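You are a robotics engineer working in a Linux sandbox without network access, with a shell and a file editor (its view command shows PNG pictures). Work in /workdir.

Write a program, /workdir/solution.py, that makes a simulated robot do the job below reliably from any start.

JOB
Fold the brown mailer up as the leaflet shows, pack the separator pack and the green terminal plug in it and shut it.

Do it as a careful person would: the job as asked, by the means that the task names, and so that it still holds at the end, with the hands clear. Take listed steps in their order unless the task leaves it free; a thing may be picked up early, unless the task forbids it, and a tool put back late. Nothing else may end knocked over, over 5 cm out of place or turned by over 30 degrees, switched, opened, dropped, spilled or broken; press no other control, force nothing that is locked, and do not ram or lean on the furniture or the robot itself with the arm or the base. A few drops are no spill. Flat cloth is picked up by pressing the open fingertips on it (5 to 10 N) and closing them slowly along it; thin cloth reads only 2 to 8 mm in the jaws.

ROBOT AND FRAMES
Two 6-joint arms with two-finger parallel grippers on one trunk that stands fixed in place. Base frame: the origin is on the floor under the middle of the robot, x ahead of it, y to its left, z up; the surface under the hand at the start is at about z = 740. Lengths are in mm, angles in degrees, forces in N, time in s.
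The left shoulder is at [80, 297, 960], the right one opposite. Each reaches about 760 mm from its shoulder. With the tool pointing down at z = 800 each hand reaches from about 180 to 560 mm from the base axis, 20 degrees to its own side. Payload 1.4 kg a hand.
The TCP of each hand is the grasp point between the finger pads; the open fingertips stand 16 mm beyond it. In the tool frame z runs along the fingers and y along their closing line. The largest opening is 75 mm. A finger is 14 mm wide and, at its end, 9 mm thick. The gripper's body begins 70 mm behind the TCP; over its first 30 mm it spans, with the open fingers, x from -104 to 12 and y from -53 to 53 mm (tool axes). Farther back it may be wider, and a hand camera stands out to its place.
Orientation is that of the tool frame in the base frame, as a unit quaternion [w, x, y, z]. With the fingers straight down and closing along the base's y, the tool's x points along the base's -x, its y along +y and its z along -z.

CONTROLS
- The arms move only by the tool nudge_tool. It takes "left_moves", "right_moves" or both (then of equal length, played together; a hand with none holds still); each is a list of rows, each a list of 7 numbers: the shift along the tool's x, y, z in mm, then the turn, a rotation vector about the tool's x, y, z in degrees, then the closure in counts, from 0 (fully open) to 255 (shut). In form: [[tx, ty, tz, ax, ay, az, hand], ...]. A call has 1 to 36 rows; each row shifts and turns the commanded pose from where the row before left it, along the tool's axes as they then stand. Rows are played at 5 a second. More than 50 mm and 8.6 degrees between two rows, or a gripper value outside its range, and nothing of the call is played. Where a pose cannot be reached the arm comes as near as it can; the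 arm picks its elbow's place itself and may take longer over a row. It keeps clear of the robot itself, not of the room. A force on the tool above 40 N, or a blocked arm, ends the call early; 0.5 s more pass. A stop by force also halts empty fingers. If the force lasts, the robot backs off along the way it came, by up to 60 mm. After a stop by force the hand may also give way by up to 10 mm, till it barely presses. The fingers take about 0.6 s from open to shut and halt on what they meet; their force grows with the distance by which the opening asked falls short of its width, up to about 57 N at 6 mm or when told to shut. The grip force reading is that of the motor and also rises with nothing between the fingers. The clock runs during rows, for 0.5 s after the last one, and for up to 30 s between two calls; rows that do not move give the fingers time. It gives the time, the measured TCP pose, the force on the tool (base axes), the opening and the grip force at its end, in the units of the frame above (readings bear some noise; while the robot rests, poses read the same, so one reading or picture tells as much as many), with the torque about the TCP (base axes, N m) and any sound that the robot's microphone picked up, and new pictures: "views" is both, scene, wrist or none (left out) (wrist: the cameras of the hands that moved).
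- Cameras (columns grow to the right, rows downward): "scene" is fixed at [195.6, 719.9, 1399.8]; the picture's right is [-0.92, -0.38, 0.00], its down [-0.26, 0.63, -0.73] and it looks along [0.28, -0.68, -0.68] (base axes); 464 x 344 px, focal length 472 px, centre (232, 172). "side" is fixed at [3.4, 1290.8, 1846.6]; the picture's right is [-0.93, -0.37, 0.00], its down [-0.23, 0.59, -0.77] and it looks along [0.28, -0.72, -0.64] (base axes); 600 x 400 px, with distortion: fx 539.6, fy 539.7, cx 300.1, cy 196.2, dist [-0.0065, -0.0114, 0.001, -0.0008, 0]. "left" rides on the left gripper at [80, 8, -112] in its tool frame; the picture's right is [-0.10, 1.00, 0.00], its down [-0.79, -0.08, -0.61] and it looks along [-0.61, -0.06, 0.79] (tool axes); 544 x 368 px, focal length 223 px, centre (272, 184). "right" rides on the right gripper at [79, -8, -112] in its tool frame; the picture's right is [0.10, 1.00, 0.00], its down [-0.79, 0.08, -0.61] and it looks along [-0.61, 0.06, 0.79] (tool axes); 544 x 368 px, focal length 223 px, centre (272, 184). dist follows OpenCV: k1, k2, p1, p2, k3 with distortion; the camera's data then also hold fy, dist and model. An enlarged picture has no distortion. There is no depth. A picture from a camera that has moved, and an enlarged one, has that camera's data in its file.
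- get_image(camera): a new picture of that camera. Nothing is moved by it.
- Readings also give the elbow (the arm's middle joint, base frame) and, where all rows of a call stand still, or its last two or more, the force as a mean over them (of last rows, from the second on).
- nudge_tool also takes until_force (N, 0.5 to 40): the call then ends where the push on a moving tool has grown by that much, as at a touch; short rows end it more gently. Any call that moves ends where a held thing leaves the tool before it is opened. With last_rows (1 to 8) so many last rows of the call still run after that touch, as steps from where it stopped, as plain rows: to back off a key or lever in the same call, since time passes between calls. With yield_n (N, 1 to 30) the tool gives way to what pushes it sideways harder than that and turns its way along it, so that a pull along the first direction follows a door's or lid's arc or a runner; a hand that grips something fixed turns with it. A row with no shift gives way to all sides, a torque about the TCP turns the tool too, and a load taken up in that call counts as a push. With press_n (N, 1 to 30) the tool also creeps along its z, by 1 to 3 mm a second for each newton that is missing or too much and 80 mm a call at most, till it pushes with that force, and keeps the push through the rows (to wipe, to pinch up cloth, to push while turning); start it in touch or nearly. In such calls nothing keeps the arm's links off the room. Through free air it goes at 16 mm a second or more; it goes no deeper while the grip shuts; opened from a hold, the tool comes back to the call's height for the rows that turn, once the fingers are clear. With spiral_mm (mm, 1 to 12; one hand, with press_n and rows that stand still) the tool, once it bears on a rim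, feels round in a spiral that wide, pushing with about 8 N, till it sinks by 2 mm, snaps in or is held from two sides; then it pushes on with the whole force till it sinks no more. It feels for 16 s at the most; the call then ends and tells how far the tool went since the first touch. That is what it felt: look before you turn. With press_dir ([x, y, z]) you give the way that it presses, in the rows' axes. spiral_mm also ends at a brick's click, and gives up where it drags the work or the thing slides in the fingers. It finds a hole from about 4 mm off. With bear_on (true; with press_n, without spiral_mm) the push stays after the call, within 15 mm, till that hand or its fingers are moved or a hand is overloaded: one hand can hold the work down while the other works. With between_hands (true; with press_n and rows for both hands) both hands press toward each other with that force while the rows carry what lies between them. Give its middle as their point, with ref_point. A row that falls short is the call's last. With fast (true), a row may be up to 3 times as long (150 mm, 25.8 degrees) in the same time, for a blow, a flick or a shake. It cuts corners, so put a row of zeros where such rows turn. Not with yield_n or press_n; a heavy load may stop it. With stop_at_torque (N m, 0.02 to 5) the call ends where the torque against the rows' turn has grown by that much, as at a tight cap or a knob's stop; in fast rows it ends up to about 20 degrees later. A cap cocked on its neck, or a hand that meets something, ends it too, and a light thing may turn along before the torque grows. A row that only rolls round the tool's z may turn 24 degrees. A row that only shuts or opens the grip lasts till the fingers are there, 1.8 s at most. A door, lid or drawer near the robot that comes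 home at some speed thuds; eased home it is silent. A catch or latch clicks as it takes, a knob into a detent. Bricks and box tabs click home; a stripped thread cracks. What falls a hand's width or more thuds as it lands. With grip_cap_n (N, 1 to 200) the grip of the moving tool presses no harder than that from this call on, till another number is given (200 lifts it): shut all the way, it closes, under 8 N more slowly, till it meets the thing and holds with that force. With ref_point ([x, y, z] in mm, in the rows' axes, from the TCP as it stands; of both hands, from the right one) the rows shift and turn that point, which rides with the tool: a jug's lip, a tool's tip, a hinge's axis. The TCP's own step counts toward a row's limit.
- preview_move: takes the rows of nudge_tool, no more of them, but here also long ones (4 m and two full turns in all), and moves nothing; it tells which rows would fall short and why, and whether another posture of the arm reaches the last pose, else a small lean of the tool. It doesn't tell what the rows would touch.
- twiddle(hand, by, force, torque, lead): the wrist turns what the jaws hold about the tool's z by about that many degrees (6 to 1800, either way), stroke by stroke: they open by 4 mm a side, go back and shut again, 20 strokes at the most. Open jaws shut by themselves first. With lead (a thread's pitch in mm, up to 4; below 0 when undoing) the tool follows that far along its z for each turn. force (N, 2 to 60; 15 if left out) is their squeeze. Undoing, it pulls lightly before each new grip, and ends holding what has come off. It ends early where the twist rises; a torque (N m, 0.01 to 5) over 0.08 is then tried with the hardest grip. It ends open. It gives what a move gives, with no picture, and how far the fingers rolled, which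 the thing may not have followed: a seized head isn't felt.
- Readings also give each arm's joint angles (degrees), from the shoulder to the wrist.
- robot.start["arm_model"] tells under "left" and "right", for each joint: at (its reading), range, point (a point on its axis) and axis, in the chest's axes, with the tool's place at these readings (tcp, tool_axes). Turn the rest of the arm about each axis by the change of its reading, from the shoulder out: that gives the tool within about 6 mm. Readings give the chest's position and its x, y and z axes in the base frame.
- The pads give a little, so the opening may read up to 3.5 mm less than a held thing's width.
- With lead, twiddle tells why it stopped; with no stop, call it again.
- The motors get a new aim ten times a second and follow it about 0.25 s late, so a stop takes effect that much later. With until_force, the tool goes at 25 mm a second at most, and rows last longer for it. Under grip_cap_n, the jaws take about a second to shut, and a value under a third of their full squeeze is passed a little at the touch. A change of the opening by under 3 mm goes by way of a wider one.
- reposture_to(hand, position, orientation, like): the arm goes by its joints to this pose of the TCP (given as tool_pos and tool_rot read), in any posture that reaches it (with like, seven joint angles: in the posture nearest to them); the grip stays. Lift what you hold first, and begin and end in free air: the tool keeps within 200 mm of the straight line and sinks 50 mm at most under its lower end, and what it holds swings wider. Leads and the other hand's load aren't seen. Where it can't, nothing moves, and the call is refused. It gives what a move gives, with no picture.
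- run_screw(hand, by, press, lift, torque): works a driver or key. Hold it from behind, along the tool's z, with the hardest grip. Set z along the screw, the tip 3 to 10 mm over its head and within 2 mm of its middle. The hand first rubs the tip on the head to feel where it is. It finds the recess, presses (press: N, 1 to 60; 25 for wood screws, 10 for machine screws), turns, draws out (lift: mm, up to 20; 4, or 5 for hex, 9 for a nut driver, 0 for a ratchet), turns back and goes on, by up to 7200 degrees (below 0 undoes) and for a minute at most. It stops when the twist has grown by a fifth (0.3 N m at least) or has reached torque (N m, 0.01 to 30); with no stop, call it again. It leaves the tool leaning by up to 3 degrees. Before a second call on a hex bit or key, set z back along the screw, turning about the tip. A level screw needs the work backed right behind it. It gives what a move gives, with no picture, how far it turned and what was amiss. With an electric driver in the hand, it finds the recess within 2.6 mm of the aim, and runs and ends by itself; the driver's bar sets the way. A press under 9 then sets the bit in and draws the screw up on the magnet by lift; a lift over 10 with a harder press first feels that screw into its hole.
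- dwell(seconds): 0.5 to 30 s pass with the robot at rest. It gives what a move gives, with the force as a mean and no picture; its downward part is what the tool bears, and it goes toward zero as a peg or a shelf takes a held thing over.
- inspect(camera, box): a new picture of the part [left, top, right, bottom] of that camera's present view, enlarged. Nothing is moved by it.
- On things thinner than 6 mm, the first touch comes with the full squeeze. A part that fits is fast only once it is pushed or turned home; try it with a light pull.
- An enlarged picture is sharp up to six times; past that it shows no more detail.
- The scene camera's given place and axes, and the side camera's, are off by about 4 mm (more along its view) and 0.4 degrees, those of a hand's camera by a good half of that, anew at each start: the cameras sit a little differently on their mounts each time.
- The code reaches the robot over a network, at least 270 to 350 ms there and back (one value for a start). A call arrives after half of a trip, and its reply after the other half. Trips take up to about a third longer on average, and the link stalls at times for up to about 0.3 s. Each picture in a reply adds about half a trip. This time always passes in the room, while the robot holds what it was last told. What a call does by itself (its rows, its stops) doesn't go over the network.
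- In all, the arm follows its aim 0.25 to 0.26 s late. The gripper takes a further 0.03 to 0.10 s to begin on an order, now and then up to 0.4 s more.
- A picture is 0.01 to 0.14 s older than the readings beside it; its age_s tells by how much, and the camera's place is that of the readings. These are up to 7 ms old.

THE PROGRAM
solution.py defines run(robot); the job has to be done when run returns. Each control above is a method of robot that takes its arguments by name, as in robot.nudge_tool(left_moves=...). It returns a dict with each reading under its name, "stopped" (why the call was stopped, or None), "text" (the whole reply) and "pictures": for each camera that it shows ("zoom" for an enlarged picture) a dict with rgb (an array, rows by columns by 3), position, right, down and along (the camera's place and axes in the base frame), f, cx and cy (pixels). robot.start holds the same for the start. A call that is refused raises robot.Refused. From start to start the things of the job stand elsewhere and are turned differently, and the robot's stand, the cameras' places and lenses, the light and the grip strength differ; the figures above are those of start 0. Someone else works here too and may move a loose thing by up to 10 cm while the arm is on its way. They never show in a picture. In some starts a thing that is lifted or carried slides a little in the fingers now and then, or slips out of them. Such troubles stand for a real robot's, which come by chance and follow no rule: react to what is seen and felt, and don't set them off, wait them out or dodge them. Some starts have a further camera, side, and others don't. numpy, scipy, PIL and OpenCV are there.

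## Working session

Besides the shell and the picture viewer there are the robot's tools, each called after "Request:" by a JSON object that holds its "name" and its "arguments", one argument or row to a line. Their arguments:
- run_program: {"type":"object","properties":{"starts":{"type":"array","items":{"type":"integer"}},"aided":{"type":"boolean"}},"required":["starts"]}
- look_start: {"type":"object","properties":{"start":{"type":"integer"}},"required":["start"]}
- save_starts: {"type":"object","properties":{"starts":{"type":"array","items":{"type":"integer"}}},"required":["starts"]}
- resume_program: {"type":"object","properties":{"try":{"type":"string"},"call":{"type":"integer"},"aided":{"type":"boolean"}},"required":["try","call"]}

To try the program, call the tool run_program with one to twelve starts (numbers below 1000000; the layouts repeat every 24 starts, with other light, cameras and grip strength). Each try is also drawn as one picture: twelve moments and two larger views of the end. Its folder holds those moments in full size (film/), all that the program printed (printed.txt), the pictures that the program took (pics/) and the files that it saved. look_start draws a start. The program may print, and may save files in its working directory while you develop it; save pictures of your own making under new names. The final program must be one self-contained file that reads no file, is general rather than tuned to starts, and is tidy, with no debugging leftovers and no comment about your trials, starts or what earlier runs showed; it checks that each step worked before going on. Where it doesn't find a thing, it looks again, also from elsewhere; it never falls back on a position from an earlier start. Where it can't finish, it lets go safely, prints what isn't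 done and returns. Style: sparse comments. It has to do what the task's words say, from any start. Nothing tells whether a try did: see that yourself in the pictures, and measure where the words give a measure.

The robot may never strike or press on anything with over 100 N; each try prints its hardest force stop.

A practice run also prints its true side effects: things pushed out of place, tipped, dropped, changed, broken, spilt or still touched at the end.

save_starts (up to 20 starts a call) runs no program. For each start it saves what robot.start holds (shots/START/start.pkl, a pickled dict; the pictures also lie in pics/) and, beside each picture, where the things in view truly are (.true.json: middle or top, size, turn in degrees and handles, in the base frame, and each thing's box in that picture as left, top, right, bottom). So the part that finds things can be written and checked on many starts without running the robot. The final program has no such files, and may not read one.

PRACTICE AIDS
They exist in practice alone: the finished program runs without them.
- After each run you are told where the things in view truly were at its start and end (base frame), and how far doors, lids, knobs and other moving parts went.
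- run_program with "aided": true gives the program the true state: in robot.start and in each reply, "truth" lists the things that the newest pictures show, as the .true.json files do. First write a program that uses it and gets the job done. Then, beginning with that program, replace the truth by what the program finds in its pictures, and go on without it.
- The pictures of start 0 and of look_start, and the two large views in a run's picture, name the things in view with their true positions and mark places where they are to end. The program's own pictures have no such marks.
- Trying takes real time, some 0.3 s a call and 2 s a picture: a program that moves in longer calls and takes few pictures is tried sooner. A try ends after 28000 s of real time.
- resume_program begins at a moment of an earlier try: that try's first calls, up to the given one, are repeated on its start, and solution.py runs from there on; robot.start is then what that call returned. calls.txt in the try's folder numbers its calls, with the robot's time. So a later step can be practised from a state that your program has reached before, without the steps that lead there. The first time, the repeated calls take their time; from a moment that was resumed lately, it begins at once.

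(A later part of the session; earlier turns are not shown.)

```bash
cd /workdir; cat src/a_base.py src/b_box.py
```

```text
"""Folds a roll-end mailer, packs two things in it and shuts it."""
import re
from collections import namedtuple
from itertools import product

import cv2
import numpy as np
from scipy.ndimage import map_coordinates
from scipy.spatial.transform import Rotation

TABLE = 740.0
HANDS = ("left", "right")
SIDE = {"left": -1, "right": 1}
OTHER = {"left": "right", "right": "left"}
OPEN, SHUT = 0, 255
UP = np.array([0.0, 0.0, 1.0])
DOWN = np.diag([-1.0, 1.0, -1.0])


class Trouble(Exception):
    pass


class Stopped(Trouble):
    pass


def sin(a):
    return np.sin(np.radians(a))


def cos(a):
    return np.cos(np.radians(a))


def wrap(a):
    return (a + 180) % 360 - 180


def azimuth(d):
    return np.degrees(np.arctan2(d[1], d[0]))


def rot(vector):
    return cv2.Rodrigues(np.radians(np.array(vector, float)))[0]


def unrot(R):
    return np.degrees(cv2.Rodrigues(np.array(R, float))[0][:, 0])


def rx(a):
    return rot([a, 0, 0])


def ry(a):
    return rot([0, a, 0])


def rz(a):
    return rot([0, 0, a])


def gap(width):
    return float(np.clip(255 * (1 - width / 75), 0, 255))


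class Frame:
    """An origin and axes in the base frame; mirrored axes turn a right hand's moves into a left hand's."""

    def __init__(self, origin, R):
        self.origin, self.R = np.array(origin, float), R

    def __call__(self, x, y, z):
        return self.origin + self.R @ [x, y, z]

    def local(self, p):
        return (p - self.origin) @ self.R

    def sub(self, x, y, turn=0, z=0):
        return Frame(self(x, y, z), self.R @ rz(turn))

    def side(self, hand):
        return Frame(self.origin, self.R @ np.diag([SIDE[hand], 1.0, 1.0]))

    def tool(self, camera, lean=0, toward=None, first=np.eye(3)):
        """Fingers down, the camera at an azimuth, the hand leaning toward an azimuth (the camera's if none)."""
        toward = camera if toward is None else toward
        R = self.R @ first @ rz(toward) @ ry(lean) @ rz(camera - toward + 180) @ DOWN
        return R * [1, np.sign(np.linalg.det(R)), 1]


WORLD = Frame([0, 0, TABLE], np.eye(3))

# ---------------------------------------------------------------- arms

JOINT_SIGN = {"left": np.array([-1.0, 1, 1, 1, 1, 1]), "right": np.array([1.0, 1, 1, 1, -1, -1])}
JOINT_ZERO = np.array([0.0, 0, 90, 90, 90, 0])
JOINT_LOW = np.array([-148.0, -88, 2, -88, 2, -118])
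JOINT_HIGH = np.array([173.0, 118, 175, 88, 178, 118])
JOINT_AXIS = np.array([[0.0, 0, 1], [0, 1, 0], [0, 1, 0], [0, 1, 0], [1, 0, 0], [0, 0, 1]])
JOINT_POINT = np.array([[0.0, 0, 0], [20, 0, 960], [20, 0, 1224], [265, 0, 1284], [265, 0, 1210], [265, 0, 1210]])
JOINT_STIFFNESS = np.array([80.0, 80, 80, 10, 10, 10])
JOINT_FRICTION = np.array([0.32, 1.1, 0.55, 0.6, 0.7, 0.47])
JOINT_MIDDLE = np.array([20.0, 30, 100, 35, 90, 0])
TIP_AT_ZERO = np.array([221.0, 0, 1027.7])
FOOT = {"left": np.array([60.0, 300, 0]), "right": np.array([60.0, -300, 0])}
TIP = np.array([0.0, 0, 16])


def forward(hand, q):
    """The fingertips' pose, and each joint's point and axis."""
    R, t, points, axes = np.eye(3), FOOT[hand], [], []
    for axis, point, sign, a in zip(JOINT_AXIS, JOINT_POINT, JOINT_SIGN[hand], q - JOINT_ZERO):
        points.append(R @ point + t)
        axes.append(R @ axis * sign)
        Q = rot(axis * a * sign)
        t = t + R @ (point - Q @ point)
        R = R @ Q
    return R @ TIP_AT_ZERO + t, R @ DOWN, np.array(points), np.array(axes)


def inverse(hand, p, R):
    """The joint angles for a pose of the fingertips, and their least margin in degrees."""
    G = R @ DOWN
    wrist = p - FOOT[hand] + G @ (JOINT_POINT[4] - TIP_AT_ZERO)
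    a1 = azimuth(wrist)
    M = rz(-a1) @ G
    pitch, a5, a6 = np.degrees([np.arctan2(M[0, 2], M[2, 2]), -np.arcsin(np.clip(M[1, 2], -1, 1)),
                                np.arctan2(M[1, 0], M[1, 1])])
    r = np.hypot(*wrist[:2]) + 74 * sin(pitch) - 20
    z = wrist[2] + 74 * cos(pitch) - 960
    upper, fore = 264, np.hypot(245, 60)
    c = (r * r + z * z - upper ** 2 - fore ** 2) / (2 * upper * fore)
    bend = np.degrees(np.arccos(np.clip(c, -1, 1)))
    a2 = azimuth([z, r]) - azimuth([upper + fore * cos(bend), fore * sin(bend)])
    a3 = bend - azimuth([60, 245])
    q = np.array([a1, a2, a3, pitch - a2 - a3, a5, a6]) * JOINT_SIGN[hand] + JOINT_ZERO
    return q, min((q - JOINT_LOW).min(), (JOINT_HIGH - q).min(), bend - 12 - 100 * max(c - 1, 0))


def torques(points, axes, at, force):
    return np.einsum("ij,ij->i", axes, np.cross(at - points, force)) / 1000


def weight_torques(hand, q):
    p, R, points, axes = forward(hand, q)
    links = [((points[1] + points[2]) / 2, 1.3, 2), ((points[2] + points[3]) / 2, 1.0, 3),
             ((points[3] + points[4]) / 2, 0.45, 4), (points[4] + R @ [0, 0, 20], 0.4, 5),
             (p + R @ [-35, 0, -111], 0.7, 6)]
    return sum(torques(points, axes, c, -9.81 * m * UP) * (np.arange(6) < n) for c, m, n in links)


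def error_terms(hand, q):
    """What a joint's reading is off by is a sum of these: an offset, a flex and a gain."""
    return np.array([np.ones(6), weight_torques(hand, q), np.radians(q - JOINT_MIDDLE)])


Aim = namedtuple("Aim", "p R grip force at", defaults=(None, None, None, (0, 0, 0), (0, 0, 0)))


class Arm:
    """Turns true fingertip poses into commands that allow for the joints' errors, friction and softness."""

    def __init__(self, name, reading):
        self.name, self.drift = name, np.zeros(6)
        self.errors, self.camera_error = np.zeros((3, 6)), np.zeros(6)
        self.read(reading)
        self.aim = Aim(grip=gap(self.width))
        self.resync()

    def read(self, reading):
        w, x, y, z = reading[self.name + "_tool_rot"]
        R = Rotation.from_quat([x, y, z, w]).as_matrix()
        self.measured = np.array(reading[self.name + "_tool_pos"]) + R @ TIP, R
        self.q = inverse(self.name, *self.measured)[0]
        self.width = reading[self.name + "_grip_width"]
        self.force = np.array(reading[self.name + "_force"])

    def resync(self):
        self.command, self.q_aim = self.measured, self.q
        self.aim = Aim(*self.pose(), self.aim.grip)

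    def error(self, q):
        return (self.errors * error_terms(self.name, q)).sum(0)

    def pose(self):
        return forward(self.name, self.q + self.error(self.q))[:2]

    def recalibrate(self, errors, camera_error):
        self.errors, self.camera_error = errors, camera_error
        p, R = forward(self.name, self.q_aim + self.error(self.q_aim))[:2]
        self.aim = self.aim._replace(p=p, R=R)

    def solve(self, aim):
        true, margin = inverse(self.name, aim.p, aim.R)
        q = true - self.error(true - self.error(true))
        return true, q, min(margin, (q - JOINT_LOW).min() - 2, (JOINT_HIGH - q).min() - 2)

    def steps(self, aims, step, turn, swing):
        last, out = self.aim, []
        for aim in aims:
            aim = Aim(*(old if new is None else new for old, new in zip(last, aim)))
            w, push = unrot(last.R.T @ aim.R), np.subtract(aim.force, last.force)
            n = max(np.linalg.norm(aim.p - last.p) / step, np.linalg.norm(w) / turn, np.linalg.norm(push) / 4, 1)
            if swing:
                start, end = (inverse(self.name, a.p, a.R)[0] for a in (last, aim))
                n = max(n, np.abs(end - start).max() / turn)
            n = int(np.ceil(n - 1e-6))
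            for t in np.arange(1, n + 1) / n:
                p, R = last.p + (aim.p - last.p) * t, last.R @ rot(w * t)
                if swing and t < 1:
                    p, R = forward(self.name, start + (end - start) * t)[:2]
                out.append(Aim(p, R, aim.grip, last.force + push * t, aim.at))
            last = aim
        return out

    def commands(self, steps):
        q_last, drift, out = self.q_aim, self.drift, []
        for aim in steps:
            true, q, margin = self.solve(aim)
            if margin < 0:
                raise Trouble(f"the {self.name} hand cannot reach {aim.p.round()}")
            drift, q_last = np.clip(drift + (q - q_last) / 0.25, -1, 1), q
            free = max(0, 1 - np.linalg.norm(aim.force) / 6)
            give = np.degrees(torques(*forward(self.name, true)[2:], aim.p + aim.at, aim.force) / JOINT_STIFFNESS)
            out.append(np.clip(q + free * drift * JOINT_FRICTION + give, JOINT_LOW + 1.5, JOINT_HIGH - 1.5))
        return out, q_last, drift

    def rows(self, joints, grips):
        (p, R), out = self.command, []
        for q, grip in zip(joints, grips):
            P, Q = forward(self.name, q)[:2]
            shift = R.T @ (P - Q @ TIP - p + R @ TIP)
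            out.append([*map(float, shift), *map(float, unrot(R.T @ Q)), int(round(grip))])
            p, R = P, Q
        return out, (p, R)


class Arms:
    def __init__(self, robot):
        self.robot, self.reply, self.heard, self.adrift = robot, robot.start, "", set()
        self.arm = {h: Arm(h, robot.start) for h in HANDS}

    def __getitem__(self, hand):
        return self.arm[hand]

    def take(self, reply):
        self.reply = reply
        self.heard += " ".join(line for line in reply["text"].lower().splitlines() if "sound" in line or "heard" in line)
        for arm in self.arm.values():
            arm.read(reply)

    def play(self, joints, grips, check=True, slippery=False, **options):
        """Plays joint commands, halving any step that is too long for one row."""
        for _ in range(4):
            rows = {h: self[h].rows(joints[h], grips[h])[0] for h in joints}
            sizes = np.array([[np.linalg.norm(np.divide(r[:6], [48, 48, 48, 8.2, 8.2, 8.2])) for r in v] for v in rows.values()])
            for i in np.flatnonzero(sizes.max(0) > 1)[::-1]:
                for h in joints:
                    before = joints[h][i - 1] if i else inverse(h, *self[h].command)[0]
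                    joints[h].insert(i, (before + joints[h][i]) / 2)
                    grips[h].insert(i, grips[h][i])
            if sizes.max() <= 1:
                break
        for i in range(0, sizes.shape[1], 36):
            parts = {h: self[h].rows(joints[h][i:i + 36], grips[h][i:i + 36]) for h in joints}
            moves = {h + "_moves": part[0] for h, part in parts.items()}
            text = self.robot.preview_move(**moves)["text"] if check else ""
            if "fall short" in text:
                if i:
                    self.hold_still(joints)
                raise Trouble(text)
            self.take(self.robot.nudge_tool(**moves, **options))
            for h, part in parts.items():
                self[h].command = part[1]
                self[h].aim = self[h].aim._replace(grip=part[0][-1][6])
            if slippery and "left the tool" in (self.reply["stopped"] or ""):
                done = i + int(re.search(r"row (\d+)", self.reply["stopped"])[1]) - 1
                rest = {h: (joints[h][done:], grips[h][done:]) if h in joints else
                        ([inverse(h, *arm.command)[0]] * (sizes.shape[1] - done), [arm.aim.grip] * (sizes.shape[1] - done))
                        for h, arm in self.arm.items()}
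                for arm in self.arm.values():
                    arm.command = arm.measured
                self.adrift = set(HANDS)
                return self.play(*({h: rest[h][k] for h in HANDS} for k in (0, 1)), False, True)
            if self.reply["stopped"]:
                for arm in self.arm.values():
                    arm.resync()
                self.adrift = set(HANDS)
                raise Stopped(self.reply["stopped"])

    def reaches(self, hand, aim, margin=3):
        """Whether the joints and the robot's own body allow a pose."""
        arm = self[hand]
        if arm.solve(aim)[2] < margin:
            return False
        rows = arm.rows(arm.commands([aim])[0], [arm.aim.grip])[0]
        return "fall short" not in self.robot.preview_move(**{hand + "_moves": rows})["text"]

    def anchor(self, hand):
        """Rows are relative and a stop leaves their origin in doubt; this sets it anew, in free air."""
        p, R = self[hand].command
        self.take(self.robot.reposture_to(hand=hand, position=(p - R @ TIP).tolist(), like=list(self.reply[hand + "_joint angles"]),
                                          orientation=np.roll(Rotation.from_matrix(R).as_quat(), 1).tolist()))
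        self.adrift.discard(hand)

    def hold_still(self, hands):
        for h in hands:
            command = self[h].command
            self[h].resync()
            self[h].command = command

    def move(self, paths, step=25, turn=6, wait=0, swing=False, **options):
        steps = {h: self[h].steps(aims, step, turn, swing) for h, aims in paths.items()}
        count = max(map(len, steps.values())) + wait
        steps = {h: s + s[-1:] * (count - len(s)) for h, s in steps.items()}
        plans = {h: self[h].commands(s) for h, s in steps.items()}
        self.play({h: plan[0] for h, plan in plans.items()}, {h: [a.grip for a in s] for h, s in steps.items()}, **options)
        for h, plan in plans.items():
            self[h].aim, self[h].q_aim, self[h].drift = steps[h][-1], *plan[1:]

    def go(self, hand, *aims, **options):
        self.move({hand: aims}, **options)

    def settle(self, *hands, tolerance=1.5, tries=3):
        """Nudges joints that friction has left short of their aim."""
        for _ in range(tries):
            joints = {}
            for arm in map(self.arm.get, hands):
                if np.linalg.norm(arm.pose()[0] - arm.aim.p) > tolerance:
                    lead, short = inverse(arm.name, *arm.command)[0] - arm.q, arm.q_aim - arm.q
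                    off, way = np.abs(short) > 0.17, np.sign(short)
                    extra = np.clip(way * lead - np.abs(short) + 0.2, JOINT_FRICTION, 2 * JOINT_FRICTION)
                    joints[arm.name] = [np.where(off, arm.q_aim + way * extra, arm.q + lead / 2)]
                    arm.drift = np.where(off, way, arm.drift)
            if not joints:
                break
            self.play(joints, {h: [self[h].aim.grip] for h in joints}, check=False)

    def insist(self, hand, most=9, tolerance=1.5):
        """Pushes harder, up to a force, where a load holds the hand off its aim."""
        arm = self[hand]
        for _ in range(3):
            short = arm.aim.p - arm.pose()[0]
            if np.linalg.norm(short) < tolerance:
                break
            points, axes = forward(hand, arm.q)[2:]
            J = np.cross(axes, arm.aim.p - points)
            force = arm.aim.force + np.linalg.solve(J.T / JOINT_STIFFNESS @ J / 1000, short)
            self.go(hand, Aim(force=force * min(1, most / np.linalg.norm(force))), wait=1, check=False)

    def dwell(self, seconds):
        self.take(self.robot.dwell(seconds=seconds))

# ---------------------------------------------------------------- the mailer

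# In the mailer's frame x runs to its right and y toward the lid.
CARD = 1.5
HALF_WIDTH, HALF_DEPTH, HEIGHT = 85.6, 53.4, 60.0
Panel = namedtuple("Panel", "parent hinge heading outline")


def both_halves(half):
    return half + [(-x, y) for x, y in half[::-1]]


def make_panels():
    ear = [(83.4, 55.3), (129, 55.3), (132.7, 59), (132.7, 96), (108, 109.7), (83.4, 111.3)]
    panels = {
        "base": Panel(None, (0, 0), 0, both_halves([(85.6, -53.4), (85.6, 53.4)])),
        "front wall": Panel("base", (0, -53.4), 270, both_halves([(4, -102.7), (9, -106.7), (11, -113), (83.4, -113), (83.4, -53.4)])),
        "back wall": Panel("base", (0, 53.4), 90, both_halves([(83.4, 53.4), (83.4, 113.5)])),
        "lid": Panel("back wall", (0, 113.5), 90, both_halves([(77.8, 113.5), (77.8, 218)])),
        "tuck flap": Panel("lid", (0, 218), 90, both_halves([(73.5, 218), (73.5, 249), (71.5, 258.5), (66.5, 266), (59, 270.5), (51, 272)])),
    }
    for hand, s in SIDE.items():
        for name, parent, x, outline in (
                ("front ear", "front wall", 83.4, [(x, -y) for x, y in ear[::-1]]),
                ("back ear", "back wall", 83.4, ear),
                ("outer wall", "base", 85.6, [(85.6, -54), (145.9, -54), (145.9, 54), (85.6, 54)]),
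                ("wall top", hand + " outer wall", 145.9, [(145.9, -51.3), (150.6, -51.3), (150.6, 51.3), (145.9, 51.3)]),
                ("inner wall", hand + " wall top", 150.6, [(150.6, -51.3), (208.8, -48.8), (208.8, 48.8), (150.6, 51.3)]),
                ("lid wing", "lid", 77.8, [(77.8, 115), (84, 115), (95, 120), (103, 126), (112, 135), (121, 146), (129.4, 159),
                                           (129.4, 194.5), (77.8, 212.5)])):
            panels[f"{hand} {name}"] = Panel(parent, (s * x, 0), 90 - 90 * s, [(s * x, y) for x, y in outline[::s]])
    return panels


PANELS = make_panels()


def unfold(frame, angles):
    """For each panel, the frame that takes its flat outline to where it stands."""
    frames = {None: frame.sub(0, 0, z=CARD / 2)}
    for name, panel in PANELS.items():
        parent, pivot = frames[panel.parent], np.array([*panel.hinge, 0])
        Q = rot(np.array([sin(panel.heading), -cos(panel.heading), 0]) * angles.get(name, 0))
        frames[name] = Frame(parent(*(pivot - Q @ pivot)), parent.R @ Q)
    return frames
```

```bash
cd /workdir; cat src/d_skills.py src/e_job.py | head -330
```

```text
# ---------------------------------------------------------------- folding moves

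def hinge_of(box, hand, name, along=0):
    """A frame on a flat flap's hinge, its x toward the free edge, and the flap's length."""
    panel = PANELS[name]
    x, y = np.abs(panel.hinge[0]), panel.hinge[1]
    frame = box.side(hand).sub(x, along) if x else box.side(hand).sub(along, y, panel.heading)
    return frame, np.abs(np.subtract(panel.outline, panel.hinge) @ [cos(panel.heading), sin(panel.heading)]).max()


def astride(hinge, length, camera, lean, width=75, rocked=-1.5, z=1, grip=OPEN, press=0, share=0.1):
    """An open hand over a flat flap: the far finger pins the card behind the hinge, the near one is at the edge."""
    tilt = ry(-rocked)
    p = hinge(length + 2.5 - 75, 0, z) + hinge.R @ tilt @ [width / 2, 0, 5.5 * sin(lean)]
    return Aim(p, hinge.tool(camera, lean, first=tilt), grip, -press * UP, (share - 0.5) * width * hinge.R @ tilt[:, 0])


def round_hinge(length, angle, preload=6, depth=12):
    """Where a fingertip pushes a flap to an angle: below its edge at first, then on its outer face."""
    t = np.clip((angle - 80) / 50, 0, 1)
    edge = np.array([length * cos(angle) - preload, 0, max(length * sin(angle) - depth, 6)])
    face = np.array([(length - depth - 1) * cos(angle) + 4 * sin(angle), 0, (length - depth - 1) * sin(angle) + 4])
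    return edge * (1 - t) + face * t


def between(start, end, step=9):
    return np.linspace(start, end, int(abs(end - start) / step) + 2)


def sweep(hinge, length, start, end, preload=6, width=0):
    return [Aim(hinge(*round_hinge(length, a, preload) - [width / 2, 0, 0])) for a in between(start, end)]


def edgewise(flap, x, y, heading, camera, out=0):
    """A hand that pinches a flap, its tips at a point of the flat outline; it comes from a heading, its camera to one side."""
    along, across = (flap.R @ [cos(a), sin(a), 0] for a in (heading, heading + 90 * camera))
    return Aim(flap(x, y, 0) + out * along, np.array([across, np.cross(-along, across), -along]).T)


def on_back_ear(box, hand, wall, slant, spot, out=0, ear=90):
    """The tips lie at a spot up the wall and out from it; with no slant the hand stands square to the wall."""
    flap = unfold(box.side(hand), {"back wall": wall, "right back ear": ear})["right back ear"]
    return edgewise(flap, 83.4 + spot[1], HALF_DEPTH + spot[0], slant, -1, out)


def on_front_wall(box, wall, out=0, spot=(-51, 24)):
    return edgewise(unfold(box, {"front wall": wall})["front wall"], spot[0], -HALF_DEPTH - spot[1], 270, -1, out)


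def on_lid(box, hand, angles, out=0, panel="lid", spot=(40, 203)):
    return edgewise(unfold(box.side(hand), angles)[panel], *spot, 45, -1, out)


def posed(angles, lid, tuck=0):
    """The angles with the lid at a tilt from upright, whatever the back wall's."""
    return {**angles, "lid": lid + 90 - angles["back wall"], "tuck flap": tuck}


def on_tuck(box, angles, off=0, lean=42):
    """The shut fingers' tip on the tuck's outer face."""
    flap = unfold(box, angles)["tuck flap"]
    slant = angles["back wall"] + angles["lid"] + angles["tuck flap"] - 180 - lean
    return Aim(flap(0, 218 + 33, -off - CARD / 2 - 5.5 * abs(sin(slant))), box.tool(270, lean), SHUT)


def tipped(box, angle):
    """The mailer rocked back on its back wall's hinge."""
    pivot, Q = np.array([0, HALF_DEPTH, 0]), rx(-angle)
    return Frame(box(*(pivot - Q @ pivot)), box.R @ Q)


def blend(a, b, t):
    return a.sub(*a.local(b.origin)[:2] * t, azimuth(b.R[:, 0] @ a.R) * t)

# ---------------------------------------------------------------- the job

SURVEY = ((190, 0, 130, 270, 10, None), (140, 60, 80, 270, 30, None), (140, -10, 70, 270, 25, 0), (125, 20, 70, 240, 0, None),
          (130, 0, 70, 305, 0, None), (155, 30, 140, 0, 0, None), (130, -60, 80, 0, 25, None), (155, 60, 90, 22, 10, 0),
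          (200, 110, 120, 315, 30, None))
VANTAGES = ((240, 20, 200, 270, 5), (330, 110, 200, 270, 10), (280, 70, 190, 350, 5), (300, 70, 190, 195, 5))
FLAT_SPOT = WORLD.sub(312, 0, -90)
TURN_SPOT = WORLD.sub(314, -5, -118)
PASS_SPOT = WORLD.sub(347, -15, -135)
CREASE_SPOT = WORLD.sub(388, -25, -135)
BEND_SPOT = WORLD.sub(355, 35, -45)
PACK_SPOT = WORLD.sub(395, 0, -90)
TUCK_SPOT = WORLD.sub(475, -80, -38)
WORK_SPOT = WORLD.sub(425, 0, -90)
EAR_SPOT = (21, 22)
NONE = np.zeros(3)


class Job:
    def __init__(self, robot):
        self.robot, self.arms = robot, Arms(robot)
        self.box, self.angles, self.places = None, {}, {}

    def views(self, *hands):
        return [View(self.robot.get_image(camera=h)["pictures"][h], self.arms[h]) for h in hands]

    def look(self, *hands, scan={}, free=()):
        """Updates the mailer's pose; hinges in scan are sought over a range of angles, free ones near their last."""
        views = self.views(*hands)
        box, angles, *_ = track(views, self.box, self.angles, unsure=list(scan), reaches=(14, 8, 5))
        for name, (low, high) in scan.items():
            angles[name] = max(between(low, high, 2.5), key=lambda a: evidence(views, Shape(box, {**angles, name: a}), name))
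        self.box, self.angles, count, share = track(views, box, angles, [*scan, *free])
        return count, share

    def survey(self):
        pictures = self.robot.start["pictures"]
        views = [View(pictures["scene"])] + [View(pictures[h], self.arms[h]) for h in HANDS]
        stand = WORLD.sub(350, np.clip(find_blank(views)[0].origin[1], -60, 80), -90)
        views = []
        for x, y, z, *attitude in SURVEY:
            self.arms.move({h: [Aim(stand.side(h)(x, y, z), stand.side(h).tool(*attitude), OPEN)] for h in HANDS},
                           step=35, turn=7, swing=True, wait=2)
            views += self.views(*HANDS)
        self.box, seen = calibrate(self.arms, views, find_blank(views)[0])
        self.places = {item: find_item(views, item, most=4) for item in ITEMS}
        return seen

    def seek(self, item):
        for x, y, z, *attitude in VANTAGES:
            self.arms.move({h: [Aim(FLAT_SPOT.side(h)(x, y, z), FLAT_SPOT.side(h).tool(*attitude), OPEN, NONE)] for h in HANDS},
                           step=35, swing=True, wait=2)
            views = self.views(*HANDS) + [View(self.robot.get_image(camera="scene")["pictures"]["scene"])]
            self.places[item] = find_item(views, item, most=5)
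            if self.places[item]:
                return
        raise Trouble(f"the {item.name} is nowhere to be seen")

    def pick(self, item):
        """Grips an item, looking again on the way down; gives the hand, and whether its grip suits packing."""
        arms = self.arms
        for _ in range(8):
            if not self.places[item]:
                self.seek(item)
            hand = "left" if self.places[item].origin[1] > 0 else "right"
            R, square = plan_grasp(arms[hand], item, self.places[item])
            self.aside(OTHER[hand], out=300)
            for height, most in ((100, 35), (36, 12)):
                before = self.places[item]
                arms.go(hand, Aim(before(0, 0, height), R, OPEN, NONE), step=35, swing=height > 50, wait=2)
                place = self.places[item] = find_item(self.views(hand), item, most=4)
                self.note(item.name, place and (before.local(place.origin), azimuth(place.R[:, 0] @ before.R)))
                turn = place and wrap(2 * azimuth(place.R[:, 0] @ before.R)) / 2
                if not place or np.linalg.norm(place.origin - before.origin) > most or abs(turn) > 8:
                    break
                R = rz(turn) @ R
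            else:
                arms.go(hand, Aim(place(0, 0, 28), R), wait=1)
                arms.settle(hand)
                arms.go(hand, Aim(place(0, 0, GRASP_HEIGHT)), step=8, wait=1)
                arms.settle(hand, tries=2)
                arms.go(hand, Aim(grip=SHUT), wait=6, grip_cap_n=30)
                self.note("gripped", arms[hand].width, place.local(arms[hand].pose()[0]))
                if arms[hand].width > 14:
                    return hand, square
                arms.go(hand, Aim(grip=OPEN), wait=2, grip_cap_n=200)
            if height < 50:
                self.rise(hand)
        raise Trouble(f"the {item.name} could not be picked up")

    def put_down(self, hand, p):
        arms = self.arms
        arms.go(hand, Aim(p + 18 * UP), wait=1)
        arms.settle(hand, tries=2)
        arms.go(hand, Aim(p), step=6, wait=2)
        arms.go(hand, Aim(grip=gap(arms[hand].width + 12)), wait=2, grip_cap_n=200)
        arms.go(hand, Aim(p + 15 * UP), Aim(p + 85 * UP))

    def set_aside(self, item, hand):
        """Carries a held item, just over the table, to where it is out of the way and easy to grip."""
        arm, side = self.arms[hand], -SIDE[hand]
        at, heading = planar(self.box)
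        spot = WORLD.sub(390, side * np.clip((side * (at + heading * BLANK_HULL).imag).max() + 90, 390, 480))
        self.arms.go(hand, Aim(arm.aim.p + 16 * UP), Aim(spot(0, 0, GRASP_HEIGHT + 18), rz(180 - azimuth(arm.aim.R[:, 0])) @ arm.aim.R))
        self.put_down(hand, spot(0, 0, GRASP_HEIGHT))
        self.arms.go(hand, Aim(grip=OPEN), wait=2)
        self.places[item] = find_item(self.views(hand), item, most=4)

    def clear_table(self):
        for item in ITEMS:
            for _ in range(4):
                if not self.places[item]:
                    self.seek(item)
                place = self.places[item]
                at, heading = planar(self.box)
                near = np.abs(at + heading * BLANK_HULL - planar(place)[0]).min()
                if abs(place.origin[1]) > 340 and near > 90 and abs(self.box.local(place.origin)[0]) > 200:
                    break
                hand = self.pick(item)[0]
                self.set_aside(item, hand)
                if self.places[item] and abs(self.places[item].origin[1]) > 360:
                    break

    def put_in(self, item, hand):
        arms, side = self.arms, self.box.side(hand)
        arms.go(hand, Aim(arms[hand].aim.p + 16 * UP), Aim(side(220, -25, 30), self.box.tool(270, PACKING_LEAN)), Aim(side(170, -25, 92)),
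                Aim(self.box(item.spot, -15, 92)), Aim(self.box(item.spot, 0, 85)), wait=1)
        arms.settle(hand, tries=2)
        self.put_down(hand, self.box(item.spot, 0, GRASP_HEIGHT + CARD))
        arms.go(hand, Aim(self.box(item.spot, -45, 200), self.box.tool(270, 15), OPEN), wait=2)
        self.look(hand, free=["back wall", "lid"])
        views = self.views(hand)
        self.places[item] = find_item(views, item, CARD, 4)
        arms.go(hand, Aim(side(200, -45, 200)))

    def is_packed(self, item):
        place = self.places[item]
        if place:
            x, y, _ = self.box.local(place.origin + corners(item.length, item.width) @ place.R.T).T
            self.note(item.name, x.min().round(), x.max().round(), y.min().round(), y.max().round())
        return place and np.abs(x).max() < 72 and y.min() > -50 and y.max() < 58

    def pack(self):
        for item in ITEMS:
            for _ in range(5):
                hand, square = self.pick(item)
                if not square:
                    self.set_aside(item, hand)
                    continue
                self.put_in(item, hand)
                if self.is_packed(item):
                    break
            else:
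                raise Trouble(f"the {item.name} is not in the mailer")

    def aside(self, *hands, out=200):
        sides = {h: FLAT_SPOT.side(h) for h in hands}
        self.arms.move({h: [Aim(s(out, 10, 125), s.tool(310, 20), force=NONE)] for h, s in sides.items()}, step=35, swing=True)
        for hand in self.arms.adrift & set(hands):
            self.arms.anchor(hand)

    def find_flat(self, *hands):
        views = self.views(*hands)
        box, _, count, share = track(views, self.box, self.angles, reaches=(30, 20, 12, 6, 4, 3), spread=40)
        if count < 60 or share < 0.7:
            self.aside(*HANDS)
            views = self.views(*HANDS)
            box, _, count, share = track(views, find_blank(views)[0], self.angles, reaches=(14, 8, 5, 3))
        self.box = box
        return count, share

    def slide(self, goal):
        arms, used = self.arms, None
        for _ in range(20):
            off = goal.local(self.box.origin)
            if abs(off[0]) < 14 and -12 < off[1] < 6 and abs(azimuth(self.box.R[:, 0] @ goal.R)) < 4:
                return
            shove, hand = plan_shove(self.box, goal)
            if hand != used:
                self.aside(OTHER[hand], out=320)
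            used, start = hand, shove.place + 11 * shove.out

            def at(place, z, force=NONE):
                p = self.box(place.real, place.imag, z)
                return Aim(p, reaching(hand, p), SHUT, force)
            arms.go(hand, at(start, 70), step=35, swing=True, wait=2)
            before = self.box
            self.find_flat(hand)
            if np.linalg.norm(self.box.origin - before.origin) > 20 or arms[hand].aim.p[2] > TABLE + 80:
                continue
            arms.go(hand, at(start, 8), wait=1)
            arms.settle(hand, tries=1)
            path = shove.shifts + shove.turns * shove.place
            arms.go(hand, at(start, -1, -1.5 * UP), *[at(p, -1, -1.5 * UP) for p in path], step=10, wait=2)
            lag = path[-1] - complex(*self.box.local(arms[hand].pose()[0])[:2])
            if 3 < abs(lag) < 45:
                arms.go(hand, at(path[-1] + 0.9 * lag, -1, -1.5 * UP), step=8, wait=2)
            self.note(hand[0], np.round(shove.place), np.round(path[-1]), self.box.local(arms[hand].pose()[0]), arms[hand].force @ self.box.R)
            back = complex(*self.box.local(arms[hand].pose()[0])[:2]) + 4 * shove.out * shove.turns[-1]
            arms.go(hand, at(back, 8), at(back, 110), wait=2)
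            self.box = self.box.sub(shove.shifts[-1].real, shove.shifts[-1].imag, np.degrees(np.angle(shove.turns[-1])))
            self.find_flat(hand)
        raise Trouble("the blank could not be slid into place")

    def pry(self, hand, name, along, lean, enough):
        """Pinches a flat flap's edge and rocks the hand until the crease keeps the edge off the table."""
        arms = self.arms
        for attempt in range(14):
            def over(*args, **options):
                return astride(*hinge_of(self.box, hand, name, along + (0, 5, -5)[attempt % 3]), 270, lean, *args, **options)
            arms.go(hand, over(z=40), swing=not attempt, wait=2, grip_cap_n=200)
            self.look(hand, scan={name: (0, 40)})
            if self.angles[name] > enough:
                return
            rocked, share = -1.5, (0.5, 0.4, 0.6)[attempt % 3]
            try:
                arms.go(hand, over(z=15), over(z=9), over(z=5), step=15, wait=1)
                arms.settle(hand, tries=1)
                arms.go(hand, over(press=20, share=share), wait=1)
                arms.go(hand, over(70, grip=SHUT, press=20, share=share), wait=4, grip_cap_n=13)
                width = arms[hand].width
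                if width > hinge_of(self.box, hand, name)[1]:
                    rocked = 30
                    arms.go(hand, *[over(width - 0.07 * a, a, grip=SHUT, press=18) for a in between(0, rocked, 6)])
                self.note(width)
            except Stopped as e:
                self.note(e)
                rocked = min(rocked, 15)
            arms.go(hand, *[over(75, rocked, press=6)] * 2, over(75, rocked, z=25), grip_cap_n=200)
        raise Trouble(f"the {name} could not be lifted")

    def hold(self, hand, out, along, attitude, width=60, press=15):
        side = self.box.side(hand)
        self.arms.go(hand, Aim(side(out, along, 90), side.tool(*attitude), gap(width)), swing=True)
        self.arms.go(hand, *[Aim(side(out, along, z)) for z in (18, 11, 6)], Aim(side(out, along, 3), force=-press * UP), wait=1)

    def rise(self, hand, height=70):
        self.arms.go(hand, Aim(self.arms[hand].aim.p + 5 * UP, force=NONE), Aim(self.arms[hand].aim.p + height * UP))

    def crease(self, hand, name, along, angle):
        """Bends a pried side flap with one fingertip."""
        arms, (hinge, length) = self.arms, hinge_of(self.box, hand, name, along)
        arms.go(hand, Aim(hinge(length + 14, 0, 80), hinge.tool(270, 30, 0), SHUT), *[Aim(hinge(length + 14, 0, z)) for z in (16, 5)], wait=1)
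        arms.go(hand, *sweep(hinge, length, 10, 10), step=8, wait=1)
        arms.go(hand, *sweep(hinge, length, 10, angle), wait=4)
        back = sweep(hinge, length, angle - 4, 0.55 * angle, 0)
        arms.go(hand, *back, Aim(back[-1].p + 35 * hinge.R[:, 0]), Aim(hinge(length, 10, 100), hinge.tool(270, 15, 0), OPEN), wait=1)
        self.look(hand, scan={name: (0, 120)})

    def grip_back_ear(self, hand, slant, spot):
        def on(out):
            wall = self.angles.get("back wall", 0)
            return on_back_ear(self.box, hand, wall, slant - out / 5, spot, out, min(self.angles[hand + " back ear"], 90))
        self.arms.go(hand, on(85)._replace(grip=gap(36)), swing=True, wait=2)
        self.look(hand, free=[hand + " back ear", "back wall"])
```

```bash
cd /workdir; cat src/d_skills.py src/e_job.py | tail -n +331
```

```text
        self.arms.go(hand, on(25), on(0), step=15, wait=1)
        self.arms.settle(hand)
        self.arms.go(hand, Aim(grip=SHUT), wait=3)

    def tip_back(self):
        """Creases the back wall by an ear and lays it flat again, which lifts the base and the front wall."""
        arms = self.arms

        def on(wall, slant=33, box=None):
            return on_back_ear(box or blend(PASS_SPOT, CREASE_SPOT, wall / 90), "right", wall, slant, EAR_SPOT)
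        self.grip_back_ear("right", 3, EAR_SPOT)
        arms.go("right", *[on(0, 3, blend(a, b, t)) for a, b in ((self.box, TURN_SPOT), (TURN_SPOT, PASS_SPOT)) for t in np.linspace(0, 1, 6)], wait=1)
        arms.go("right", Aim(grip=gap(16)), Aim(), on(0), wait=1)
        arms.settle("right")
        arms.go("right", Aim(grip=SHUT), wait=3)
        self.note("regripped")
        arms.go("right", *[on(a)._replace(force=-3 * UP) for a in between(0, 90, 6)], wait=1)
        self.note("stroke")
        arms.dwell(20)
        arms.go("right", *map(on, between(84, 0, 6)), Aim(force=NONE), wait=1)
        self.box, self.angles["back wall"] = PASS_SPOT, 47
        self.note("tipped")

    def raise_front(self):
        arms, start, tilt = self.arms, self.box, self.angles["back wall"]
        up = tipped(start, tilt)
        arms.go("left", on_front_wall(up, 0, 75)._replace(grip=gap(65)), swing=True, wait=1)
        self.note("before")
        arms.go("left", on_front_wall(up, 0), step=15, wait=1)
        arms.go("left", Aim(grip=SHUT), wait=3)
        self.note("gripped")
        arms.go("right", Aim(grip=gap(36)), wait=1)
        arms.go("right", on_back_ear(start, "right", 0, 10, EAR_SPOT, 90))
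        self.aside("right", out=260)
        arms.go("left", *[on_front_wall(tipped(blend(start, BEND_SPOT, t / 2), tilt * (1 - t)), 90 * t) for t in np.linspace(0, 1, 10)],
                *[on_front_wall(blend(start, BEND_SPOT, t), 90) for t in np.linspace(0.5, 1, 6)], wait=1)
        arms.go("left", Aim(force=-6 * UP), wait=2)
        self.box, self.angles["front wall"] = BEND_SPOT, 90
        self.box = BEND_SPOT.sub(0, BEND_SPOT.local(arms["left"].pose()[0])[1] + HALF_DEPTH + 1)
        self.watch("right")
        self.look("right", free=["back wall", "front wall"])
        spot = self.box.local(arms["left"].pose()[0])[::2]
        self.note("upright", spot)
        arms.go("left", *[on_front_wall(self.box, a, 0, spot)._replace(force=-3 * UP) for a in between(90, 148, 6)], wait=1)
        self.note("over")
        arms.dwell(30)
        arms.dwell(10)
        arms.go("left", *[on_front_wall(self.box, a, 0, spot) for a in between(140, 90, 6)], Aim(force=-12 * UP), wait=1)
        self.look("right", scan={"back wall": (15, 55)}, free=["front wall"])

    def watch(self, hand):
        side = self.box.side(hand)
        self.arms.go(hand, Aim(side(190, -70, 130), side.tool(290, 25), OPEN, NONE), step=35, swing=True, wait=2)

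    def turn_front_ear(self, hand, attitude=(255, 50, 345)):
        arms, side = self.arms, self.box.side(hand)
        corner = side.sub(83.4, -HALF_DEPTH - 35 * cos(self.angles["front wall"]))

        def behind(a, z=32, off=6):
            return Aim(corner(39 * cos(a) + off * sin(a), 39 * sin(a) - off * cos(a), z))
        arms.go(hand, behind(0, 90, 18)._replace(R=side.tool(*attitude), grip=SHUT), swing=True)
        arms.go(hand, behind(0, off=18), wait=1)
        arms.go(hand, *map(behind, between(0, 155)), wait=8)
        self.note("over")
        arms.go(hand, *map(behind, between(150, 105)), behind(100, 50), behind(90, 75), Aim(side(190, -70, 110), side.tool(290, 25), OPEN), wait=1)
        self.look(hand, scan={hand + " front ear": (0, 120)}, free=["front wall"])

    def raise_back(self):
        arms, spot = self.arms, (22, 24)
        self.hold("right", 122, 0, (255, 40, 345), 0, 6)
        arms.go("left", Aim(force=NONE), Aim(grip=gap(24)), wait=1)
        arms.go("left", on_front_wall(self.box, 90, 90))
        self.look("left", scan={"back wall": (15, 55)}, free=["front wall"])
        self.grip_back_ear("left", 48, spot)
        self.rise("right")
        self.aside("right", out=260)
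        start, wall = self.box, self.angles["back wall"]
        arms.go("left", *[on_back_ear(blend(start, WORK_SPOT, t), "left", wall + (86 - wall) * t, 48, spot) for t in np.linspace(0, 1, 12)], wait=1)
        arms.go("left", on_back_ear(WORK_SPOT, "left", 88, 48, spot, ear=88)._replace(force=-12 * UP), wait=1)
        self.box = WORK_SPOT
        self.angles.update({"back wall": 88, "left back ear": 88})
        self.watch("right")
        self.look("right", free=["back wall", "lid", "right back ear", "front wall", "right front ear"])

    def roll_side(self, hand):
        """Lifts the side with one finger, then straddles it: the inner finger rolls the inner wall down."""
        arms, side = self.arms, self.box.side(hand)

        def finger(x, z, width, tilt, lean=45):
            return Aim(side(x, lean - 17, z) + side.R @ ry(tilt)[:, 0] * width / 2, side.tool(270, lean, first=ry(tilt)), gap(width))

        def pushing(outer, inner, width, tilt, depth):
            x, _, z = round_hinge(58.2, outer + inner, 6, depth)
            return finger(HALF_WIDTH + 65 * cos(outer) + x, max(65 * sin(outer) + z, 7), width, tilt)
        arms.go(hand, finger(225, 80, 0, 35), swing=True)
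        arms.go(hand, finger(225, 18, 0, 35), finger(225, 7, 0, 35), wait=1)
        arms.go(hand, *[pushing(*a) for a in ((0, 22, 0, 35, 20), (0, 40, 0, 35, 20), (10, 40, 0, 35, 20), (22, 40, 0, 35, 20), (35, 40, 0, 30, 20),
                                               (50, 40, 0, 25, 20), (65, 42, 10, 25, 20), (80, 45, 35, 25, 20), (90, 50, 54, 25, 18))], step=10)
        self.note("up")
        arms.go(hand, pushing(90, 65, 54, 25, 16), pushing(90, 90, 52, 22, 14), finger(44, 48, 44, 14, 50), finger(47, 37, 41, 4, 55),
                finger(48, 33, 40, 0, 57), step=10, wait=1, slippery=True)
        self.note("over")
        arms.settle(hand, tries=2)
        arms.go(hand, finger(59.5, 30, 30, -4, 57), finger(72.5, 27, 20, -9, 57), finger(80, 24, 13, -9, 57), step=8, wait=3, slippery=True)
        self.note("narrow")
        low, high = finger(81, 16, 13, -9, 57), finger(80, 24, 13, -9, 57)
        arms.heard = ""
        for attempt in range(6):
            pressed = low._replace(force=-(20 + attempt) * UP, at=low.R @ [10, 0, -88])
            arms.go(hand, low._replace(grip=SHUT), step=4, wait=4, slippery=True, grip_cap_n=6 + 2 * attempt)
            self.note("squeezed")
            arms.go(hand, pressed._replace(grip=SHUT), *[pressed._replace(grip=gap(w)) for w in (12, 12, 14, 14)], wait=1, slippery=True)
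            self.note("pressed")
            arms.go(hand, low, high, slippery=True, grip_cap_n=200)
            if "click" in arms.heard:
                break
        else:
            raise Trouble(f"the tabs of the {hand} wall did not click home")
        arms.go(hand, finger(72, 32, 24, -4, 55), step=8, wait=2, slippery=True)
        self.angles.update({f"{hand} {name}": 90 for name in ("outer wall", "wall top", "inner wall", "front ear", "back ear")})

    def straddle(self, hand, z, width, lean=45):
        side = self.box.side(hand)
        return Aim(side(83.3, lean - 25, z), side.tool(270, lean), gap(width), NONE, NONE)

    def clamp_side(self, hand):
        self.arms.go(hand, self.straddle(hand, 30, 24), wait=1)
        self.arms.go(hand, Aim(grip=SHUT), wait=3)
        self.arms.go(hand, Aim(force=-13 * UP), wait=1)

    def leave_back_ear(self):
        self.arms.go("left", Aim(force=NONE), Aim(grip=gap(24)), wait=1)
        self.arms.go("left", on_back_ear(self.box, "left", 88, 40, (22, 24), 85))
        self.watch("left")
        self.look("left", free=["back wall", "lid", "left back ear", "front wall"])

    def carry(self, hand, goal):
        """Slides the mailer to a spot with the hand that holds it."""
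        start, (p, R) = self.box, self.arms[hand].pose()
        aim = self.arms[hand].aim
        spot = np.r_[start.local(p)[:2], aim.p[2] - TABLE]
        frames = [blend(start, goal, t) for t in np.linspace(0, 1, 8)[1:]]
        self.arms.go(hand, *[Aim(f(*spot), f.R @ start.R.T @ aim.R, force=-2 * UP) for f in frames], wait=1)
        self.arms.settle(hand)
        self.box = goal

    def leave_side(self, hand):
        self.arms.go(hand, Aim(force=NONE), Aim(grip=gap(24)), wait=1, slippery=True)
        self.arms.go(hand, self.straddle(hand, 95, 24))

    def clamp_lid(self, hand):
        """Pinches the lid from above, across the tuck's crease."""
        arms = self.arms
        arms.go(hand, on_lid(self.box, hand, self.angles, spot=(108, 236))._replace(grip=gap(50)), swing=True, wait=2)
        self.look(*HANDS, free=["back wall", "lid", "tuck flap"])
        arms.go(hand, *[on_lid(self.box, hand, self.angles, spot=spot) for spot in ((100, 236), (60, 226), (40, 203))], step=15, wait=1)
        arms.settle(hand)
        arms.go(hand, Aim(grip=SHUT), wait=3)
        arms.go(hand, Aim(force=-5 * UP), wait=1)
        self.note("clamped")

    def leave_lid(self, hand):
        self.arms.go(hand, Aim(grip=gap(40), force=NONE), wait=2)
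        self.arms.go(hand, *[on_lid(self.box, hand, self.angles, spot=spot) for spot in ((60, 228), (108, 238))])

    def fold_wing(self, hand):
        arms, side, name = self.arms, self.box.side(hand), hand + " lid wing"

        def behind(a, up=0, off=6):
            t = min(a / 100, 1)
            wing = unfold(side, {**self.angles, "right lid wing": a})["right lid wing"]
            return Aim(wing(77.8 + 39, 178 + up, -off), side.tool(270, 22 + 20 * t, 345 - 60 * t), SHUT)
        for attempt in range(3):
            start = max(self.angles.get(name, 0) - 15, 0)
            arms.go(hand, behind(start, 50, 20), swing=True)
            arms.go(hand, behind(start, off=20), wait=1)
            arms.go(hand, *map(behind, between(start, 174 + 5 * attempt)), wait=1)
            arms.insist(hand, 6)
            arms.dwell(5 + 10 * attempt)
            self.note("over")
            arms.go(hand, *map(behind, between(165, 70)), behind(60, off=20), wait=1)
            self.watch_lid(hand)
            self.look(hand, scan={name: (0, 120)}, free=["lid"])
            if self.angles[name] > 87:
                return
        raise Trouble(f"the {name} did not stay folded")

    def watch_lid(self, hand):
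        side = self.box.side(hand)
        self.arms.go(hand, Aim(side(170, -50, 190), side.tool(300, 45), OPEN, NONE), step=35, swing=True, wait=2)

    def watch_front(self):
        self.arms.go("right", Aim(self.box(90, -185, 165), self.box.tool(295, 45), OPEN, NONE), step=35, swing=True, wait=2)

    def bend_tuck(self):
        """Turns the mailer by its lid, then creases the tuck and draws the lid half down by it."""
        arms = self.arms
        self.carry("left", TUCK_SPOT)
        arms.go("left", Aim(grip=gap(24)), wait=2)
        self.watch_front()
        self.look("right", free=["back wall", "lid", "tuck flap"])

        def on(lid, tuck, press=0, out=0):
            return on_lid(self.box, "left", posed(self.angles, lid, tuck), out, "tuck flap", (30, 242))._replace(force=-press * UP)
        lid = self.lid_tilt()
        arms.go("left", on(lid, 0), wait=1)
        arms.settle("left")
        arms.go("left", Aim(grip=SHUT), wait=3)
        most = next((a for a in range(102, 70, -3) if arms.reaches("left", on(lid, a + 1, 7))), 70)
        arms.go("left", *[on(lid, a, 6) for a in between(0, most, 6)], wait=1)
        arms.dwell(15)
        self.note("turned", most)
        most = next((a for a in range(56, 35, -3) if arms.reaches("left", on(a + 1, 40, 2))), 35)
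        arms.go("left", *[on(lid, a, 3) for a in between(80, 55, 6)], *[on(a, 55 - 15 * a / most, max(4 - a / 10, 1)) for a in between(lid, most, 5)], wait=1)
        arms.dwell(15)
        self.note("lowered", most)
        arms.go("left", on(most - 12, 47), on(25, 53), Aim(), Aim(grip=gap(44)), step=12, wait=2)
        arms.go("left", on(25, 53, out=75))
        self.angles = posed(self.angles, 25, 53)
        self.note("free")

    def lid_tilt(self):
        return self.angles["lid"] + self.angles["back wall"] - 90

    def tuck_tip(self):
        return self.box.local(unfold(self.box, self.angles)["tuck flap"](0, 272, 0))

    def look_at_lid(self):
        self.arms.go("left", Aim(self.box(-130, 0, 225), self.box.tool(180, 40), OPEN, NONE), swing=True, wait=2)
        self.watch_front()
        self.look(*HANDS, scan={"lid": (0, 100), "tuck flap": (30, 100)}, free=["back wall"])

    def steer(self, lid, tuck):
        """Moves the fingertip on the tuck by as much as the seen angles are off the wanted ones."""
        arms, wanted = self.arms, posed(self.angles, lid, tuck)
        shift = on_tuck(self.box, wanted).p - on_tuck(self.box, self.angles).p
        arms.go("right", Aim(arms["right"].pose()[0] + shift, force=None), step=5, wait=1)
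        for hand in HANDS:
            arms.insist(hand)
        self.angles = wanted
        self.look("right", scan={name: (wanted[name] - 15, wanted[name] + 15) for name in ("lid", "tuck flap")})
        self.note(lid, tuck, self.tuck_tip(), arms["left"].aim.force @ self.box.R, arms["right"].aim.force @ self.box.R)

    def tuck_in(self):
        """One fingertip backs the mailer; the other bends the tuck and steers it in behind the front wall."""
        arms = self.arms
        arms.go("left", Aim(self.box(-70, 100, 150), self.box.tool(180, 42, 150), SHUT), Aim(self.box(4, 82, 50)), wait=1)
        arms.go("left", Aim(self.box(4, 58, 48)), step=6, wait=1)
        arms.settle("left")
        self.look(*HANDS, free=["back wall", "lid", "tuck flap"])
        arms.go("right", on_tuck(self.box, self.angles, 35), on_tuck(self.box, self.angles, 5), wait=1)
        arms.settle("right")
        arms.go("right", on_tuck(self.box, self.angles), wait=1)
        lid = max(self.lid_tilt() + 2, 44)
        self.steer(lid, self.angles["tuck flap"] + 10)
        self.steer(lid, 88)
        for _ in range(4):
            self.steer(lid + 2, 110)
            if self.tuck_tip()[1] > -47:
                self.steer(62, 109)
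                self.steer(72, 101)
                break
        arms.move({"right": [on_tuck(self.box, self.angles, 12), Aim(self.box(0, -80, 120))], "left": [Aim(force=NONE)]}, step=6, wait=2)
        arms.go("left", Aim(self.box(-10, 85, 60)), Aim(self.box(-90, 90, 170)))

    def shut(self):
        arms = self.arms
        arms.go("left", Aim(self.box(-140, -50, 215)))
        for _ in range(6):
            self.look_at_lid()
            if self.lid_tilt() > 87:
                return
            if self.lid_tilt() < 66:
                self.tuck_in()
                continue
            arms.go("right", Aim(self.box(0, -33, 130), self.box.tool(270, 35), SHUT), Aim(self.box(0, -33, 100)))
            arms.go("right", Aim(self.box(0, -33, 58)), step=6, wait=1)
            arms.insist("right", 7)
            self.rise("right")
        raise Trouble("the lid would not stay shut")

    def note(self, *a):
        pass
```

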